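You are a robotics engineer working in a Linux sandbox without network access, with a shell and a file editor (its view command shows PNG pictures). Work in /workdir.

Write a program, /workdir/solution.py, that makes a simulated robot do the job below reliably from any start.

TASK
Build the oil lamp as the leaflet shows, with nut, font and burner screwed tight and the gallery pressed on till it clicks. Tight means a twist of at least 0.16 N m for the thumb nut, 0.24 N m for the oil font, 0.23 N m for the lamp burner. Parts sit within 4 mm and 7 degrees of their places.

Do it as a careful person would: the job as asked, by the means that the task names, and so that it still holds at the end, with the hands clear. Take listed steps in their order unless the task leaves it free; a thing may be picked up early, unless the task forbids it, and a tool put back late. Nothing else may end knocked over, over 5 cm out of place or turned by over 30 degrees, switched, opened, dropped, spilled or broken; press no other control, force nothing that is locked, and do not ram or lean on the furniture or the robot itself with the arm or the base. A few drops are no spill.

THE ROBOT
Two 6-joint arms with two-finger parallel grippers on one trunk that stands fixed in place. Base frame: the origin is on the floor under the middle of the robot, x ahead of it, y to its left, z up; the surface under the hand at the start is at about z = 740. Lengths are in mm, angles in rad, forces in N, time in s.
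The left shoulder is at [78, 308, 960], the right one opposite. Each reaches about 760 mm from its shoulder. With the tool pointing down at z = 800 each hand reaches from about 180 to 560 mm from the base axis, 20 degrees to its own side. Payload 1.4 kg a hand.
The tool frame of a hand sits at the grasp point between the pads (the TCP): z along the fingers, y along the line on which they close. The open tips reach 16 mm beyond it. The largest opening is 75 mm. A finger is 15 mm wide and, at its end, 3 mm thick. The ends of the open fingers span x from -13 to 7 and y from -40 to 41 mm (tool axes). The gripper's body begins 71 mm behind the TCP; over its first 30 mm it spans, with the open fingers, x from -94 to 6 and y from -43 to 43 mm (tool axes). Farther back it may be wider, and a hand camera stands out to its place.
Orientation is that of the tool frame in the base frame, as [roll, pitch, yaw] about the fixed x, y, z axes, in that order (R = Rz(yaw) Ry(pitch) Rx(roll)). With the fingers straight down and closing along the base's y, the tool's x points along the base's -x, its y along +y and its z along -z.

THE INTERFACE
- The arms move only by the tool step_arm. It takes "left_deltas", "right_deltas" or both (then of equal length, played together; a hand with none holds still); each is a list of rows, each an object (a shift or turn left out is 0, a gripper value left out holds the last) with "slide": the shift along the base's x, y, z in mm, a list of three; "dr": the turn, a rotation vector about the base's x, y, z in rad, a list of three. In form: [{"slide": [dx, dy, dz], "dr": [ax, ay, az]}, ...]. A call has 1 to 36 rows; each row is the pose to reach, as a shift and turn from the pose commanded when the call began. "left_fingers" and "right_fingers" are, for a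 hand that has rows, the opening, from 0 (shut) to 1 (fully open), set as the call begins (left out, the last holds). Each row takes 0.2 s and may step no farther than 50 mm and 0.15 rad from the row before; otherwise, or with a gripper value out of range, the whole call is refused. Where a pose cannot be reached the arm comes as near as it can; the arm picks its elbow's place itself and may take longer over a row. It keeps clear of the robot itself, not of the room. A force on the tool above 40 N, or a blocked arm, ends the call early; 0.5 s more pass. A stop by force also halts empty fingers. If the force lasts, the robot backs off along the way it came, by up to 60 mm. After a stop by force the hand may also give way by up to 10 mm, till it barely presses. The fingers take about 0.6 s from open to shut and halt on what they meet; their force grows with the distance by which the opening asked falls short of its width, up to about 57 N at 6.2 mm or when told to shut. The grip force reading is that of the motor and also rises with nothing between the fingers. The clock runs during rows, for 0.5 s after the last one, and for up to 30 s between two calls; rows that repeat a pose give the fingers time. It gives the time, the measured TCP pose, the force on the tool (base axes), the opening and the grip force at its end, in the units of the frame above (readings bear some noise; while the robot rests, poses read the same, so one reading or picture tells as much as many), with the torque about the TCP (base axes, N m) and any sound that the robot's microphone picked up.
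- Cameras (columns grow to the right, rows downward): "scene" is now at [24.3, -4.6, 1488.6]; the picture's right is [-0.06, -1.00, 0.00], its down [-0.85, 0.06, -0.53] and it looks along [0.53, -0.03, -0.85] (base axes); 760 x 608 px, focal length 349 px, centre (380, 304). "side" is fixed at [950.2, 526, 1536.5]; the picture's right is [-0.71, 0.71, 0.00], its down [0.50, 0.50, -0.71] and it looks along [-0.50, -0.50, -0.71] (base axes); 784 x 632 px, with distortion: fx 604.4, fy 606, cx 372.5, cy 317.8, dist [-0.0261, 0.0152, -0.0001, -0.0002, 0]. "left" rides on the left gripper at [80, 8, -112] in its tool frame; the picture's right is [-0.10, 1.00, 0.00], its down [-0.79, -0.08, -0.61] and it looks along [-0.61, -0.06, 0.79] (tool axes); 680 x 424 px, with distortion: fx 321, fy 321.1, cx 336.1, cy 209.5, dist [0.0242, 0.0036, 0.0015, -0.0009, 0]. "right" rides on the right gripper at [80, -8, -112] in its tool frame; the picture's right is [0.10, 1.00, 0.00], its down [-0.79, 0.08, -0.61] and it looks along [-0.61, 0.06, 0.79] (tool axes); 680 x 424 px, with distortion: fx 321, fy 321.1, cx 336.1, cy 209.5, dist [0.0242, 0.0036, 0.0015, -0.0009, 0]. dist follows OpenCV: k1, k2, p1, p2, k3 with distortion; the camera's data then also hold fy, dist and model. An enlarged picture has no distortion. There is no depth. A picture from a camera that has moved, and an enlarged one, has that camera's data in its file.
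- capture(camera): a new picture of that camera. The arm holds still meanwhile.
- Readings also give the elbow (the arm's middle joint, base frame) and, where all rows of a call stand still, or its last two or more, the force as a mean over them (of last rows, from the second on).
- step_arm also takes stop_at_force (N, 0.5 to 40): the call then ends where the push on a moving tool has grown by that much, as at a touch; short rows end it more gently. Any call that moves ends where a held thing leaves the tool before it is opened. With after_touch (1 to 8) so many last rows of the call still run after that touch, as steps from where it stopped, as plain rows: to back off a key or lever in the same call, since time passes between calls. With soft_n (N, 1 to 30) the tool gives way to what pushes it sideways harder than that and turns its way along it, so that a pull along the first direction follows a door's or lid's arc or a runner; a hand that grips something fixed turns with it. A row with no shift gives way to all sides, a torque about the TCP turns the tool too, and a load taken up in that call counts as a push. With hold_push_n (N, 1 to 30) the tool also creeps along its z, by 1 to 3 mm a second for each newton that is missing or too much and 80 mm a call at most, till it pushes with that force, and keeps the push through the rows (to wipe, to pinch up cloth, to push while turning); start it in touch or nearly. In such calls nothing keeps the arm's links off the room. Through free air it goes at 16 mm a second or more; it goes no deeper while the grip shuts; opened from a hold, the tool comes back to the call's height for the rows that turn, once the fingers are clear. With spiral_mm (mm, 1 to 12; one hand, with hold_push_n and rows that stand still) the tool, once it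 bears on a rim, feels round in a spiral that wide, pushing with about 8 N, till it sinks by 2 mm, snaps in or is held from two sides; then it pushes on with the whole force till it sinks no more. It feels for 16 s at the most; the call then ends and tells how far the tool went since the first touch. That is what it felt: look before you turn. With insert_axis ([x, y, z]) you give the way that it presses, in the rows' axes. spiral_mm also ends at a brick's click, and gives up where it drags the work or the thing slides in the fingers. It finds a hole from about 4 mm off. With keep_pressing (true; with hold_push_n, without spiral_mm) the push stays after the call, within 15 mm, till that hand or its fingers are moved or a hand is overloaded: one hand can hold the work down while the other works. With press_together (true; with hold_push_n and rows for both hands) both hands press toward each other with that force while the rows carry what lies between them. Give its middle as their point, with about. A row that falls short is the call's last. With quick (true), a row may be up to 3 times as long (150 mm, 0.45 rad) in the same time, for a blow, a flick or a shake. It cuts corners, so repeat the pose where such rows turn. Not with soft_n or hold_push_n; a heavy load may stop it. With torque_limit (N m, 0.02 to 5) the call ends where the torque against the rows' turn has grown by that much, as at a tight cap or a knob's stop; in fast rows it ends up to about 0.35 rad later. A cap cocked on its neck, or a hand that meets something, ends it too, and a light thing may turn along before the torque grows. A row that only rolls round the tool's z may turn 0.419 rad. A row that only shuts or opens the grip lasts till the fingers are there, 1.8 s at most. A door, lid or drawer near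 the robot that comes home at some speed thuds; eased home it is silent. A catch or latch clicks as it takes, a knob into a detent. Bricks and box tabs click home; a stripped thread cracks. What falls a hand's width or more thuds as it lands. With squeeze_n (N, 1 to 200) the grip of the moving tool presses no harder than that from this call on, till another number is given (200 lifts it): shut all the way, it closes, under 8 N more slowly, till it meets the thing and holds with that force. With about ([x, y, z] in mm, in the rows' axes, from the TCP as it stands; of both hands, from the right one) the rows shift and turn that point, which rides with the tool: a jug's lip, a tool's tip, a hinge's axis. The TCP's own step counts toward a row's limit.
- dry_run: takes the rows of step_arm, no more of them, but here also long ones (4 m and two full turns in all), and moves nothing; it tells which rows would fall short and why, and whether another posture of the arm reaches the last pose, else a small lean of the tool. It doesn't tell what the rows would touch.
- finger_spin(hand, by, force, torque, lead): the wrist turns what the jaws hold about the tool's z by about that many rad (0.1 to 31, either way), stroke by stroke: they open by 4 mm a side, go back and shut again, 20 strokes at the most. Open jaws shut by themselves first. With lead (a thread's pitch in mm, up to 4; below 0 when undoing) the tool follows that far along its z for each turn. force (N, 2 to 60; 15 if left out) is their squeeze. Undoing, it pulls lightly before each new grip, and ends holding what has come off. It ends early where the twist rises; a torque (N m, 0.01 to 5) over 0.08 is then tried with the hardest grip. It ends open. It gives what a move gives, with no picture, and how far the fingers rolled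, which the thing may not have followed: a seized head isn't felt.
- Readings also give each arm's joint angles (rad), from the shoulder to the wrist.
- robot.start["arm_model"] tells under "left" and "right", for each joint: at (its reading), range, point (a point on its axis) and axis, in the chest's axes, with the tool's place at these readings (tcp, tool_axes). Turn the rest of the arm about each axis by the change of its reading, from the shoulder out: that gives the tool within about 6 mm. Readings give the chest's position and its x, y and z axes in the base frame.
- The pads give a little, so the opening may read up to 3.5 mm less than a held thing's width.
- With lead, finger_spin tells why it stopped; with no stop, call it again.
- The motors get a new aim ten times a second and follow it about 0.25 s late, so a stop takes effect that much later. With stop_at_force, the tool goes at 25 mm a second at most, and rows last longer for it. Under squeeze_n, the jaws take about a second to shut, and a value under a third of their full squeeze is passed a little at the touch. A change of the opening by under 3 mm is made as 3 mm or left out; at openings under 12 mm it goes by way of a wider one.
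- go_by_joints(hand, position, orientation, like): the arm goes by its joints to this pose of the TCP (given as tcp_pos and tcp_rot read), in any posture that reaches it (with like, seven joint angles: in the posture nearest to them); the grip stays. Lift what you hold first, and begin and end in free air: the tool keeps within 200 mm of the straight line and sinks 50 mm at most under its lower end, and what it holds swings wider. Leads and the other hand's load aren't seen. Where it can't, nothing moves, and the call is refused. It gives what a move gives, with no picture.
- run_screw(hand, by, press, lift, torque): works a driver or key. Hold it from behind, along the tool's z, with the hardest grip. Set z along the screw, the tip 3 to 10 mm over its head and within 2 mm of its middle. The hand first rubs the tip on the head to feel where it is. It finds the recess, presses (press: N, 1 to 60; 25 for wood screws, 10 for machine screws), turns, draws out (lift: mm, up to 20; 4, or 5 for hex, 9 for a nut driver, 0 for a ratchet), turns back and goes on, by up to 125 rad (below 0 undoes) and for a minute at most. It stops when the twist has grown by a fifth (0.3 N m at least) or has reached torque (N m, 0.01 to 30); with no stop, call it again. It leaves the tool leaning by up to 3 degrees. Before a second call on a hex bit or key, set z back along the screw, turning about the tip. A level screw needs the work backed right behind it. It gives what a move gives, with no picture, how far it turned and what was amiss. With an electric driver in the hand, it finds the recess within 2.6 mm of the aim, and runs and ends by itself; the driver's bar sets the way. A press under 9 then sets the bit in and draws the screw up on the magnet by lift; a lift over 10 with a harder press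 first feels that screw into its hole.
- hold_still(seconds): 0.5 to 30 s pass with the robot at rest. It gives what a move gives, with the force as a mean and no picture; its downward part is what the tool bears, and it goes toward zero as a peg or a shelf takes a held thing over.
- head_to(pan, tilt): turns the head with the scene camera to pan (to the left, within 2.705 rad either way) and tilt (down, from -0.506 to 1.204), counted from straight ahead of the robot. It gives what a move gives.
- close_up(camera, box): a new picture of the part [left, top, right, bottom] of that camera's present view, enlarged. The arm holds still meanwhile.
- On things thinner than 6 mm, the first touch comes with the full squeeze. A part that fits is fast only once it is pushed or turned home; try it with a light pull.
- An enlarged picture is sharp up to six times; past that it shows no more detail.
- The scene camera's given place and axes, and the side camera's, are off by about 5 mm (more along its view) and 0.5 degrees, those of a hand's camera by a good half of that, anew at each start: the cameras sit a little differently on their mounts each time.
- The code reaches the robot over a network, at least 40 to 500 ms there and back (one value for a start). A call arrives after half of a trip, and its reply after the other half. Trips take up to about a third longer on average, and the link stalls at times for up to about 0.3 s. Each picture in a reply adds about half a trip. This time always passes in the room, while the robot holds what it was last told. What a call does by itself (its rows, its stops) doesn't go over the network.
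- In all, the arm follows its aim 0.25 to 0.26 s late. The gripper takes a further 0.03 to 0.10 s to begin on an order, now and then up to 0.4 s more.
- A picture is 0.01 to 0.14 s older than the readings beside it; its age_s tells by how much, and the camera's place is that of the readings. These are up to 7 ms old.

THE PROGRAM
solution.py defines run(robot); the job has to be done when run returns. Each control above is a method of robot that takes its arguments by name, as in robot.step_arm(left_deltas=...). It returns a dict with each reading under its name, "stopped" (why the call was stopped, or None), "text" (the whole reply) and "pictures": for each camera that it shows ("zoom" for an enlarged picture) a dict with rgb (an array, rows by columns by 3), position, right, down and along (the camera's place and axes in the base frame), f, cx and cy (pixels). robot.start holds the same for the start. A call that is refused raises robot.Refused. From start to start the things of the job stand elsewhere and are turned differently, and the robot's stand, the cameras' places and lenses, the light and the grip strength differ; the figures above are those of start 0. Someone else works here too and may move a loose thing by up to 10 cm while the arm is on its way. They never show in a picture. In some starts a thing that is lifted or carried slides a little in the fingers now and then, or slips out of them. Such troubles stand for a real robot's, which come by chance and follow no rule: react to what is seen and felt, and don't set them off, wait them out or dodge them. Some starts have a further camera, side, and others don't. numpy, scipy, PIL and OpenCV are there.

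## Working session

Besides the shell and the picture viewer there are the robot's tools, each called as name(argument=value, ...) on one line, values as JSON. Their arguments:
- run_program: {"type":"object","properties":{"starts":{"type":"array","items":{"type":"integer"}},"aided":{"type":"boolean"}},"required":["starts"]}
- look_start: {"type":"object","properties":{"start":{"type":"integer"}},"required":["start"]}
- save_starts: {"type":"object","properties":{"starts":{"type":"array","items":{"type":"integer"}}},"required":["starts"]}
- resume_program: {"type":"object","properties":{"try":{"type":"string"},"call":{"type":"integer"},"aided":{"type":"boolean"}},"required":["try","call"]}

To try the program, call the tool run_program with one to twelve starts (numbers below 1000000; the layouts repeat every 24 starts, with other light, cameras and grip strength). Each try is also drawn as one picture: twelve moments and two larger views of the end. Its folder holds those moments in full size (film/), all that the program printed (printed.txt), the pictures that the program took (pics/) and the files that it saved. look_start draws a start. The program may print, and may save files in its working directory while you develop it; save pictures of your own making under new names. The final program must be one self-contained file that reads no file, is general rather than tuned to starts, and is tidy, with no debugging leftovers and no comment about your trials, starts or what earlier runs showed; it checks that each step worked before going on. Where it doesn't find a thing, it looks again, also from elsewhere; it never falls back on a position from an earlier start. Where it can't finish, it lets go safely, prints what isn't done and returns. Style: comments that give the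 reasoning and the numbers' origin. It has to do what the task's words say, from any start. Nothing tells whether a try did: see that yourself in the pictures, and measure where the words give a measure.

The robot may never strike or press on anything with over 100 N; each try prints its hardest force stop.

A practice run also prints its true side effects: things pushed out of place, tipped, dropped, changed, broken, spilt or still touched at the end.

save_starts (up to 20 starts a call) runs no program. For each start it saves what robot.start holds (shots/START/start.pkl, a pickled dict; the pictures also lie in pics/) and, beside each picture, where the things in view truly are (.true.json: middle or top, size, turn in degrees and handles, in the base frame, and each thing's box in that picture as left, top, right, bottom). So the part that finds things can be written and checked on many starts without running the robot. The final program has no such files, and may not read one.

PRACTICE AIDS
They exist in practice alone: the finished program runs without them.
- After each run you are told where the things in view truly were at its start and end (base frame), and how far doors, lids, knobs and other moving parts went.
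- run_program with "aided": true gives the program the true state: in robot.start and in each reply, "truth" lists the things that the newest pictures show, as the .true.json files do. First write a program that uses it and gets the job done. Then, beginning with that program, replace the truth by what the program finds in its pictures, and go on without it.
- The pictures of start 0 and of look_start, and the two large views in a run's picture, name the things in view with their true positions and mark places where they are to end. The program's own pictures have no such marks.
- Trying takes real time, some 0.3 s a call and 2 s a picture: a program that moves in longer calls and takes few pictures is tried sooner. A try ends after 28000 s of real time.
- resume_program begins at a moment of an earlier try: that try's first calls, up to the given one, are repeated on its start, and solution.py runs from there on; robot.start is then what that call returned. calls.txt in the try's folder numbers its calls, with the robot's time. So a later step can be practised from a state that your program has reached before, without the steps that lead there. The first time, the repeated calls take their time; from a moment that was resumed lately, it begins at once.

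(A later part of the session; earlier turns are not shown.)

run_program(starts=[0,5,7,9], aided=true)

```text
start 0: the program ran to its end; ended at 1181 s after 824 calls; force stops 0; side effects: none; picture: runs/028_start0/film.png
truly, at the start (base frame, mm): lamp base middle [593.0, 67.0, 824.0], turned -72.0 degrees; foot dome middle [484.0, 388.0, 750.0], turned -5.0 degrees; black ring middle [368.0, 57.0, 747.0], turned 159.0 degrees; lamp stem middle [673.0, 360.0, 759.0], turned -79.0 degrees; brass ring middle [289.0, 294.0, 746.0], turned 173.0 degrees; glass bead middle [266.0, 27.0, 752.0], turned 69.0 degrees; brass cup middle [349.0, -230.0, 747.0], turned -121.0 degrees; shade holder middle [561.0, -246.0, 753.0], turned 46.0 degrees; round wick middle [516.0, 305.0, 752.0], turned -45.0 degrees; flame spreader middle [684.0, -103.0, 754.0], turned 172.0 degrees; glass chimney middle [302.0, 386.0, 796.0], turned -102.0 degrees; lamp shade middle [613.0, 248.0, 778.0], turned 103.0 degrees; shade crown middle [320.0, -426.0, 749.0], turned 124.0 degrees; thumb nut middle [378.0, 348.0, 746.0], turned 137.0 degrees; oil font middle [415.0, 194.0, 776.0], turned -20.0 degrees; lamp burner middle [420.0, -327.0, 760.0], turned -121.0 degrees
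truly, at the end (base frame, mm): lamp base middle [394.0, 15.0, 824.0], turned -98.0 degrees; foot dome middle [394.0, 15.0, 770.0], turned -61.0 degrees; black ring middle [394.0, 14.0, 787.0], turned 148.0 degrees; lamp stem middle [394.0, 15.0, 813.0], turned -133.0 degrees; brass ring middle [394.0, 15.0, 838.0], turned 173.0 degrees; glass bead middle [394.0, 15.0, 856.0], turned 82.0 degrees; brass cup middle [394.0, 14.0, 875.0], turned -97.0 degrees; shade holder middle [561.0, -246.0, 753.0], turned 46.0 degrees; round wick middle [516.0, 305.0, 752.0], turned -45.0 degrees; flame spreader middle [684.0, -103.0, 754.0], turned 172.0 degrees; glass chimney middle [302.0, 386.0, 796.0], turned -102.0 degrees; lamp shade middle [613.0, 248.0, 778.0], turned 103.0 degrees; shade crown middle [320.0, -426.0, 749.0], turned 124.0 degrees; thumb nut middle [394.0, 15.0, 889.0], turned 17.0 degrees; oil font middle [415.0, 194.0, 776.0], turned -20.0 degrees; lamp burner middle [420.0, -327.0, 760.0], turned -121.0 degrees
412 Trouble: the nut jams short of its seat. @ add/screw
453 Trouble: the nut jams short of its seat. @ add/screw
535 Trouble: the nut jams short of its seat. @ add/screw
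609 Trouble: the nut jams short of its seat. @ add/screw
667 Trouble: the nut jams short of its seat. @ add/screw
735 Trouble: the base is no longer where it was. @ add/screw/check
760 Trouble: the base is no longer where it was. @ add/screw/check
820 Trouble: the base is no longer where it was. @ add/screw/check
Not done: nut, font, holder, burner, wick, gallery, spreader, chimney, shade, crown.
calls 824 t 1180.8

start 5: the program ran to its end; ended at 1010 s after 727 calls; force stops 0; side effects: none; picture: runs/028_start5/film.png
truly, at the start (base frame, mm): lamp base middle [394.0, 198.0, 824.0], turned 125.0 degrees; foot dome middle [289.0, 373.0, 750.0], turned -148.0 degrees; black ring middle [277.0, 23.0, 747.0], turned -145.0 degrees; lamp stem middle [251.0, 228.0, 759.0], turned -100.0 degrees; brass ring middle [388.0, 394.0, 746.0], turned 110.0 degrees; glass bead middle [353.0, 22.0, 752.0], turned -118.0 degrees; brass cup middle [243.0, -72.0, 747.0], turned -126.0 degrees; shade holder middle [547.0, -111.0, 753.0], turned 175.0 degrees; round wick middle [336.0, 577.0, 752.0], turned 78.0 degrees; flame spreader middle [449.0, -140.0, 754.0], turned -104.0 degrees; glass chimney middle [267.0, 479.0, 796.0], turned 179.0 degrees; lamp shade middle [652.0, 465.0, 778.0], turned -114.0 degrees; shade crown middle [421.0, -62.0, 749.0], turned -96.0 degrees; thumb nut middle [356.0, 508.0, 746.0], turned -43.0 degrees; oil font middle [587.0, 188.0, 776.0], turned -54.0 degrees; lamp burner middle [334.0, -48.0, 760.0], turned -179.0 degrees
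truly, at the end (base frame, mm): lamp base middle [326.0, 39.0, 824.0], turned 97.0 degrees; foot dome middle [325.0, 39.0, 770.0], turned 95.0 degrees; black ring middle [325.0, 39.0, 787.0], turned -133.0 degrees; lamp stem middle [325.0, 39.0, 813.0], turned -164.0 degrees; brass ring middle [326.0, 40.0, 838.0], turned 22.0 degrees; glass bead middle [326.0, 39.0, 856.0], turned -121.0 degrees; brass cup middle [325.0, 39.0, 875.0], turned -96.0 degrees; shade holder middle [547.0, -111.0, 753.0], turned 175.0 degrees; round wick middle [336.0, 577.0, 752.0], turned 78.0 degrees; flame spreader middle [449.0, -140.0, 754.0], turned -104.0 degrees; glass chimney middle [267.0, 479.0, 796.0], turned 179.0 degrees; lamp shade middle [652.0, 465.0, 778.0], turned -114.0 degrees; shade crown middle [421.0, -62.0, 749.0], turned -96.0 degrees; thumb nut middle [326.0, 39.0, 889.0], turned 168.0 degrees; oil font middle [587.0, 188.0, 776.0], turned -54.0 degrees; lamp burner middle [444.0, -243.0, 760.0], turned 139.0 degrees
184 Trouble: the burner is no longer where it was. @ add/check
245 Trouble: the brass ring is not where it should be. @ add/fetch/take/pick/check
296 Trouble: the spreader is no longer where it was. @ add/check
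454 Trouble: the nut jams short of its seat. @ add/screw
550 Trouble: the nut jams short of its seat. @ add/screw
592 Trouble: the left arm stopped: stopped in row 31 (left hand): the held thing left the tool; the commanded pose is now the measured one. @ add/screw/turn/follow/send
616 Trouble: the right arm stopped: stopped in row 10 (right hand): the held thing left the tool; the commanded pose is now the measured one. @ add/screw/turn/follow/send
640 Trouble: the left arm stopped: stopped in row 18 (left hand): the held thing left the tool; the commanded pose is now the measured one. @ add/screw/turn/follow/send
660 Trouble: the left arm stopped: stopped in row 15 (left hand): the held thing left the tool; the commanded pose is now the measured one. @ add/screw/turn/follow/send
702 Trouble: the left arm stopped: stopped in row 27 (left hand): the held thing left the tool; the commanded pose is now the measured one. @ add/screw/turn/follow/send
723 Trouble: the right arm stopped: stopped in row 13 (right hand): the held thing left the tool; the commanded pose is now the measured one. @ add/screw/turn/follow/send
Not done: nut, font, holder, burner, wick, gallery, spreader, chimney, shade, crown.
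calls 727 t 1009.8

start 7: the program ran to its end; ended at 2048 s after 1239 calls; force stops 0; side effects: none; picture: runs/028_start7/film.png
truly, at the start (base frame, mm): lamp base middle [628.0, 58.0, 824.0], turned -86.0 degrees; foot dome middle [635.0, 221.0, 750.0], turned 174.0 degrees; black ring middle [416.0, -121.0, 747.0], turned -45.0 degrees; lamp stem middle [584.0, 348.0, 759.0], turned 24.0 degrees; brass ring middle [490.0, 59.0, 746.0], turned -69.0 degrees; glass bead middle [345.0, -6.0, 752.0], turned 110.0 degrees; brass cup middle [444.0, -257.0, 747.0], turned 71.0 degrees; shade holder middle [596.0, -303.0, 753.0], turned 107.0 degrees; round wick middle [501.0, 149.0, 752.0], turned 10.0 degrees; flame spreader middle [548.0, -48.0, 754.0], turned -74.0 degrees; glass chimney middle [450.0, 202.0, 796.0], turned -89.0 degrees; lamp shade middle [716.0, 370.0, 778.0], turned -4.0 degrees; shade crown middle [347.0, -342.0, 749.0], turned 1.0 degrees; thumb nut middle [391.0, 321.0, 746.0], turned 153.0 degrees; oil font middle [335.0, 82.0, 776.0], turned 92.0 degrees; lamp burner middle [484.0, -48.0, 760.0], turned 87.0 degrees
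truly, at the end (base frame, mm): lamp base middle [381.0, 17.0, 824.0], turned 177.0 degrees; foot dome middle [381.0, 17.0, 770.0], turned 69.0 degrees; black ring middle [381.0, 16.0, 787.0], turned -97.0 degrees; lamp stem middle [380.0, 16.0, 813.0], turned -93.0 degrees; brass ring middle [381.0, 17.0, 838.0], turned -131.0 degrees; glass bead middle [381.0, 16.0, 856.0], turned 84.0 degrees; brass cup middle [381.0, 17.0, 875.0], turned 47.0 degrees; shade holder middle [596.0, -303.0, 753.0], turned 107.0 degrees; round wick middle [501.0, 149.0, 752.0], turned 10.0 degrees; flame spreader middle [486.0, -358.0, 754.0], turned -119.0 degrees; glass chimney middle [450.0, 202.0, 796.0], turned -89.0 degrees; lamp shade middle [716.0, 370.0, 778.0], turned -4.0 degrees; shade crown middle [347.0, -342.0, 749.0], turned 1.0 degrees; thumb nut middle [381.0, 17.0, 889.0], turned -147.0 degrees; oil font middle [381.0, 17.0, 932.0], turned 10.0 degrees; lamp burner middle [494.0, 301.0, 760.0], turned 138.0 degrees
355 Trouble: the bead does not sit right. @ add
516 Trouble: the nut jams short of its seat. @ add/screw
640 Trouble: the nut jams short of its seat. @ add/screw
690 Trouble: the nut jams short of its seat. @ add/screw
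871 Trouble: the font jams short of its seat. @ add/screw
950 Trouble: the font jams short of its seat. @ add/screw
1068 Trouble: the font jams short of its seat. @ add/screw
1108 Trouble: the font jams short of its seat. @ add/screw
1160 Trouble: the font jams short of its seat. @ add/screw
1197 Trouble: the base is no longer where it was. @ add/screw/check
1220 Trouble: the base is no longer where it was. @ add/screw/check
1235 Trouble: the base is no longer where it was. @ add/screw/check
Not done: font, holder, burner, wick, gallery, spreader, chimney, shade, crown.
calls 1239 t 2048.0

start 9: the program ran to its end; ended at 1181 s after 898 calls; force stops 0; side effects: none; picture: runs/028_start9/film.png
truly, at the start (base frame, mm): lamp base middle [710.0, 98.0, 824.0], turned -104.0 degrees; foot dome middle [574.0, 147.0, 750.0], turned 167.0 degrees; black ring middle [641.0, -197.0, 747.0], turned 46.0 degrees; lamp stem middle [504.0, 143.0, 759.0], turned 83.0 degrees; brass ring middle [442.0, 160.0, 746.0], turned -77.0 degrees; glass bead middle [475.0, -94.0, 752.0], turned 150.0 degrees; brass cup middle [396.0, -183.0, 747.0], turned 82.0 degrees; shade holder middle [648.0, -346.0, 753.0], turned -109.0 degrees; round wick middle [480.0, 239.0, 752.0], turned 63.0 degrees; flame spreader middle [527.0, 57.0, 754.0], turned -63.0 degrees; glass chimney middle [425.0, 474.0, 796.0], turned 111.0 degrees; lamp shade middle [659.0, 324.0, 778.0], turned 4.0 degrees; shade crown middle [738.0, -183.0, 749.0], turned 42.0 degrees; thumb nut middle [644.0, 445.0, 746.0], turned -172.0 degrees; oil font middle [524.0, 357.0, 776.0], turned 57.0 degrees; lamp burner middle [396.0, 53.0, 760.0], turned -141.0 degrees
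truly, at the end (base frame, mm): lamp base middle [417.0, 35.0, 824.0], turned -123.0 degrees; foot dome middle [417.0, 36.0, 770.0], turned 147.0 degrees; black ring middle [417.0, 35.0, 787.0], turned 132.0 degrees; lamp stem middle [417.0, 36.0, 813.0], turned 73.0 degrees; brass ring middle [417.0, 36.0, 838.0], turned -88.0 degrees; glass bead middle [417.0, 36.0, 856.0], turned 176.0 degrees; brass cup middle [417.0, 35.0, 875.0], turned 100.0 degrees; shade holder middle [648.0, -346.0, 753.0], turned -109.0 degrees; round wick middle [480.0, 239.0, 752.0], turned 63.0 degrees; flame spreader middle [379.0, 185.0, 754.0], turned -62.0 degrees; glass chimney middle [425.0, 474.0, 796.0], turned 111.0 degrees; lamp shade middle [659.0, 324.0, 778.0], turned 4.0 degrees; shade crown middle [738.0, -183.0, 749.0], turned 42.0 degrees; thumb nut middle [417.0, 35.0, 893.0], turned 143.0 degrees; oil font middle [524.0, 357.0, 776.0], turned 57.0 degrees; lamp burner middle [411.0, -289.0, 760.0], turned -180.0 degrees
148 Trouble: the block is no longer where it was. @ site_base/set_down/check
200 Trouble: the block is no longer where it was. @ add/fetch/take/pick/check
256 Trouble: the black ring is not on the lamp. @ add/put_on/inspect
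279 Trouble: the black ring is not where it should be. @ add/fetch/take/pick/check
410 Trouble: the bead does not sit right. @ add
591 Trouble: the nut jams short of its seat. @ add/screw
631 Trouble: the nut jams short of its seat. @ add/screw
671 Trouble: the nut jams short of its seat. @ add/screw
722 Trouble: the nut jams short of its seat. @ add/screw
764 Trouble: the nut jams short of its seat. @ add/screw
805 Trouble: the nut jams short of its seat. @ add/screw
848 Trouble: the nut jams short of its seat. @ add/screw
890 Trouble: the right arm stopped: it was out of reach. @ add/screw/watch/travel/sweep/follow/send
Not done: nut, font, holder, burner, wick, gallery, spreader, chimney, shade, crown.
calls 898 t 1181.0
```

```bash
cd /workdir; for s in 0 9; do echo == $s; grep -E "TURN|SITS|!!!!|====" runs/028_start$s/log.txt | cut -c1-210 | head -48; done
```

```text
== 0
  45    97 ==== DONE prepare cpu 13
  76   140 ==== DONE site_base cpu 15
 117   186 SITS dome [0.1 0.  0.6] [0.2 0.1] err [-7.7 -3.2  0.6] tilt 0.2/0 base err [-7.8 -3.2  0. ] tilt 0.0/0
 117   186 ==== DONE dome cpu 18
 154   231 SITS black ring [ 0.1 -0.4  1.3] [0.1 0. ] err [-7.6 -2.6  1.3] tilt 0.1/0 base err [-7.8 -3.2  0. ] tilt 0.0/0
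 154   231 ==== DONE black ring cpu 22
 193   280 SITS stem [0.3 0.3 1.4] [ 0.2 -0.2] err [-7.4 -3.3  1.4] tilt 0.3/0 base err [-7.8 -3.5  0. ] tilt 0.0/0
 193   280 ==== DONE stem cpu 24
 258   346 SITS brass ring [0.  0.4 1.4] [-0.4 -0.1] err [-8.  -2.4  1.4] tilt 0.4/0 base err [-7.9 -2.8  0. ] tilt 0.0/0
 258   346 ==== DONE brass ring cpu 29
 298   388 SITS bead [-0.1  0.5  1.6] [-0.5 -1.2] err [-8.1 -2.5  1.6] tilt 1.3/0 base err [-7.9 -2.8  0. ] tilt 0.0/0
 298   388 ==== DONE bead cpu 32
 335   432 SITS cup [0.5 0.4 1.7] [-0.3  0.2] err [-7.1 -3.   1.8] tilt 0.3/0 base err [-7.6 -3.5  0. ] tilt 0.0/0
 335   432 ==== DONE cup cpu 36
 372   480 TURN nut 0.17 False 1.42 z 149.7 yaw -127 true [890.0, 902.0] 11.0 base [389.0, 13.0, 824.0] -91.0 0
 377   484 SITS nut [ 0.2 -0.   8.7] [-0.  -0.1] err [-7.5 -2.5  1.7] tilt 0.1/0 base err [-7.7 -2.5  0. ] tilt 0.0/0
 391   506 TURN nut 0.17 True 0.31 z 151.7 yaw -146 true [890.0, 902.0] -6.0 base [389.0, 13.0, 824.0] -91.0 0
 405   521 TURN nut 0.24 True 0.26 z 151.7 yaw -161 true [890.0, 902.0] -21.0 base [389.0, 13.0, 824.0] -91.0 0
 412   528 SITS nut [ 0.  -0.   8.9] [ 0.  -0.1] err [-7.9 -3.4  1.9] tilt 0.1/0 base err [-7.9 -3.3  0. ] tilt 0.0/0
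 412   528 !!!! Trouble: the nut jams short of its seat. @ add/screw
 436   560 TURN nut 0.17 True 0.85 z 151.7 yaw 151 true [890.0, 902.0] -69.0 base [389.0, 13.0, 824.0] -91.0 0
 446   572 TURN nut 0.24 True 0.28 z 151.7 yaw 135 true [890.0, 902.0] -85.0 base [389.0, 13.0, 824.0] -91.0 0
 453   580 SITS nut [ 0.1 -0.   8.6] [ 0.  -0.1] err [-8.1 -3.5  1.6] tilt 0.1/0 base err [-8.2 -3.5  0. ] tilt 0.0/0
 453   580 !!!! Trouble: the nut jams short of its seat. @ add/screw
 478   617 TURN nut 0.17 True 3.55 z 150.9 yaw -69 true [889.0, 901.0] 72.0 base [389.0, 13.0, 824.0] -91.0 0
 488   638 TURN nut 0.24 False 1.34 z 150.7 yaw -145 true [889.0, 901.0] -5.0 base [389.0, 13.0, 824.0] -91.0 0
 496   654 TURN nut 0.18 False 1.34 z 150.6 yaw 138 true [888.0, 900.0] -78.0 base [389.0, 13.0, 824.0] -91.0 0
 508   668 TURN nut 0.17 True 0.45 z 150.6 yaw 112 true [888.0, 900.0] -103.0 base [389.0, 13.0, 824.0] -91.0 0
 518   684 TURN nut 0.24 False 1.34 z 150.3 yaw 35 true [888.0, 900.0] 178.0 base [389.0, 13.0, 824.0] -91.0 0
 528   697 TURN nut 0.18 True 0.25 z 150.4 yaw 21 true [888.0, 900.0] 164.0 base [389.0, 13.0, 824.0] -91.0 0
 535   705 SITS nut [ 0.1 -0.3  6.9] [ 0.1 -0.1] err [-8.3 -4.2  1.9] tilt 0.2/0 base err [-8.4 -3.9  0. ] tilt 0.0/0
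 535   705 !!!! Trouble: the nut jams short of its seat. @ add/screw
 559   742 TURN nut 0.17 True 3.55 z 149.1 yaw 178 true [887.0, 899.0] -40.0 base [389.0, 13.0, 824.0] -91.0 0
 569   764 TURN nut 0.24 False 1.34 z 149.1 yaw 101 true [887.0, 899.0] -114.0 base [389.0, 13.0, 824.0] -91.0 0
 579   782 TURN nut 0.18 False 1.35 z 148.9 yaw 24 true [887.0, 899.0] 171.0 base [389.0, 13.0, 824.0] -91.0 0
 590   803 TURN nut 0.17 True 3.89 z 148.2 yaw 161 true [886.0, 898.0] -50.0 base [389.0, 13.0, 824.0] -91.0 0
 601   819 TURN nut 0.24 True 0.14 z 148.3 yaw 153 true [886.0, 898.0] -57.0 base [389.0, 13.0, 824.0] -91.0 0
 609   827 SITS nut [ 0.2 -0.1  4.7] [ 0.2 -0.1] err [-8.5 -4.3  1.7] tilt 0.2/0 base err [-8.6 -4.2  0. ] tilt 0.0/0
 609   827 !!!! Trouble: the nut jams short of its seat. @ add/screw
 631   863 TURN nut 0.17 False 3.63 z 147.0 yaw -55 true [885.0, 897.0] 95.0 base [389.0, 13.0, 824.0] -91.0 0
 645   889 TURN nut 0.17 True 3.02 z 146.7 yaw 132 true [885.0, 897.0] -77.0 base [389.0, 13.0, 824.0] -91.0 0
 660   911 TURN nut 0.24 True 0.52 z 146.8 yaw 103 true [885.0, 897.0] -107.0 base [389.0, 13.0, 824.0] -91.0 0
 667   920 SITS nut [ 0.2 -0.   3.4] [ 0.2 -0.3] err [-8.4 -4.2  1.4] tilt 0.3/0 base err [-8.6 -4.1  0. ] tilt 0.0/0
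 667   920 !!!! Trouble: the nut jams short of its seat. @ add/screw
 695   956 TURN nut 0.17 True 0.42 z 146.4 yaw 79 true [885.0, 897.0] -130.0 base [389.0, 13.0, 824.0] -91.0 0
 704   972 TURN nut 0.24 False 1.34 z 146.4 yaw 3 true [884.0, 896.0] 154.0 base [389.0, 13.0, 824.0] -91.0 0
 712   990 TURN nut 0.18 False 1.34 z 146.1 yaw -74 true [884.0, 896.0] 80.0 base [389.0, 13.0, 824.0] -91.0 0
 720  1006 TURN nut 0.17 False 3.90 z 145.5 yaw 63 true [883.0, 895.0] -141.0 base [389.0, 13.0, 824.0] -91.0 0
== 9
  44    87 ==== DONE prepare cpu 12
 148   218 !!!! Trouble: the block is no longer where it was. @ site_base/set_down/check
 160   226 ==== DONE site_base cpu 21
 195   271 SITS dome [ 0.1 -0.1  0.4] [-0.1 -0.4] err [ 2.2 -3.1  0.4] tilt 0.4/0 base err [ 2. -3.  0.] tilt 0.0/0
 195   271 ==== DONE dome cpu 24
 200   279 !!!! Trouble: the block is no longer where it was. @ add/fetch/take/pick/check
 256   347 !!!! Trouble: the black ring is not on the lamp. @ add/put_on/inspect
 279   382 !!!! Trouble: the black ring is not where it should be. @ add/fetch/take/pick/check
 291   389 ==== DONE black ring cpu 43
 326   432 SITS stem [0.1 0.1 1.3] [0.  0.1] err [ 2.3 -3.2  1.3] tilt 0.1/0 base err [ 1.4 -2.4  0. ] tilt 0.0/0
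 326   432 ==== DONE stem cpu 46
 362   474 SITS brass ring [-0.1  0.   1.1] [0.  0.6] err [ 2.3 -3.5  1.1] tilt 0.6/0 base err [ 1.4 -2.4  0. ] tilt 0.0/0
 362   474 ==== DONE brass ring cpu 49
 410   529 SITS bead [ 1.7  0.2 36.1] [1.3 1.3] err [ 2.4 -2.6  2.1] tilt 1.9/0 base err [ 1.8 -4.5  0. ] tilt 0.0/0
 410   529 !!!! Trouble: the bead does not sit right. @ add
 461   584 SITS bead [0.4 0.6 1. ] [-0.7 -1.1] err [ 1.9 -2.8  1. ] tilt 1.3/0 base err [ 1.1 -3.3  0. ] tilt 0.0/0
 461   584 ==== DONE bead cpu 59
 502   630 SITS cup [ 0.3 -0.9  1.9] [0.9 0.7] err [ 2.2 -3.4  1.9] tilt 1.2/0 base err [ 1.3 -4.3  0. ] tilt 0.0/0
 502   630 ==== DONE cup cpu 62
 543   683 TURN nut 0.17 True 0.76 z 149.8 yaw -88 true [890.0, 902.0] 104.0 base [417.0, 36.0, 824.0] -123.0 0
 548   687 SITS nut [ 0.3 -0.3  8.7] [0.2 0.1] err [ 1.5 -3.3  1.7] tilt 0.2/0 base err [ 1.  -3.4  0. ] tilt 0.0/0
 555   706 TURN nut 0.17 False 3.24 z 151.1 yaw 86 true [889.0, 902.0] -82.0 base [417.0, 36.0, 824.0] -123.0 0
 565   728 TURN nut 0.17 True 3.24 z 150.3 yaw -99 true [889.0, 901.0] 91.0 base [417.0, 36.0, 824.0] -123.0 0
 574   748 TURN nut 0.24 False 1.34 z 150.2 yaw -176 true [889.0, 901.0] 15.0 base [417.0, 36.0, 824.0] -123.0 0
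 584   765 TURN nut 0.18 True 0.88 z 150.1 yaw 134 true [888.0, 900.0] -34.0 base [417.0, 36.0, 824.0] -123.0 0
 591   774 SITS nut [ 0.3 -0.1  7.1] [ 0.1 -0.2] err [ 0.9 -3.4  2.1] tilt 0.2/0 base err [ 0.6 -3.6  0. ] tilt 0.0/0
 591   774 !!!! Trouble: the nut jams short of its seat. @ add/screw
 614   810 TURN nut 0.17 True 3.20 z 149.5 yaw -50 true [888.0, 900.0] 142.0 base [417.0, 35.0, 824.0] -123.0 0
 624   826 TURN nut 0.24 True 0.10 z 149.6 yaw -55 true [888.0, 900.0] 136.0 base [417.0, 35.0, 824.0] -123.0 0
 631   834 SITS nut [ 0.1 -0.2  6.5] [ 0.1 -0.2] err [ 0.9 -2.8  1.5] tilt 0.2/0 base err [ 0.7 -2.8  0. ] tilt 0.0/0
 631   834 !!!! Trouble: the nut jams short of its seat. @ add/screw
 654   866 TURN nut 0.17 True 0.76 z 149.4 yaw -99 true [888.0, 900.0] 93.0 base [417.0, 35.0, 824.0] -123.0 0
 664   878 TURN nut 0.24 True 0.19 z 149.3 yaw -110 true [888.0, 900.0] 82.0 base [417.0, 35.0, 824.0] -123.0 0
 671   886 SITS nut [ 0.3 -0.1  6.1] [-0.1 -0.3] err [ 1.3 -2.8  1.1] tilt 0.3/0 base err [ 1.1 -3.   0. ] tilt 0.0/0
 671   886 !!!! Trouble: the nut jams short of its seat. @ add/screw
 695   917 TURN nut 0.17 True 0.30 z 149.1 yaw -127 true [888.0, 900.0] 64.0 base [417.0, 35.0, 824.0] -123.0 0
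 704   932 TURN nut 0.24 False 1.34 z 149.0 yaw 156 true [887.0, 899.0] -13.0 base [417.0, 35.0, 824.0] -123.0 0
 715   946 TURN nut 0.18 True 0.14 z 148.7 yaw 148 true [887.0, 899.0] -21.0 base [417.0, 35.0, 824.0] -123.0 0
 722   954 SITS nut [ 0.2 -0.1  5.8] [ 0.1 -0.2] err [ 1.1 -3.   1.8] tilt 0.2/0 base err [ 0.9 -3.1  0. ] tilt 0.0/0
 722   954 !!!! Trouble: the nut jams short of its seat. @ add/screw
 746   985 TURN nut 0.17 True 0.23 z 148.8 yaw 135 true [887.0, 899.0] -34.0 base [417.0, 35.0, 824.0] -123.0 0
 757   999 TURN nut 0.24 True 0.77 z 148.6 yaw 91 true [887.0, 899.0] -77.0 base [417.0, 35.0, 824.0] -123.0 0
 764  1007 SITS nut [ 0.3 -0.1  5.5] [ 0.  -0.1] err [ 1.2 -2.9  1.5] tilt 0.1/0 base err [ 0.9 -3.1  0. ] tilt 0.0/0
 764  1007 !!!! Trouble: the nut jams short of its seat. @ add/screw
 787  1038 TURN nut 0.17 True 0.41 z 148.5 yaw 67 true [887.0, 899.0] -100.0 base [417.0, 35.0, 824.0] -123.0 0
 797  1051 TURN nut 0.24 True 0.59 z 148.6 yaw 33 true [887.0, 899.0] -135.0 base [417.0, 35.0, 824.0] -123.0 0
 805  1059 SITS nut [ 0.4 -0.1  5.3] [-0. -0.] err [ 1.3 -2.9  1.3] tilt 0.0/0 base err [ 1.  -3.1  0. ] tilt 0.0/0
 805  1059 !!!! Trouble: the nut jams short of its seat. @ add/screw
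```

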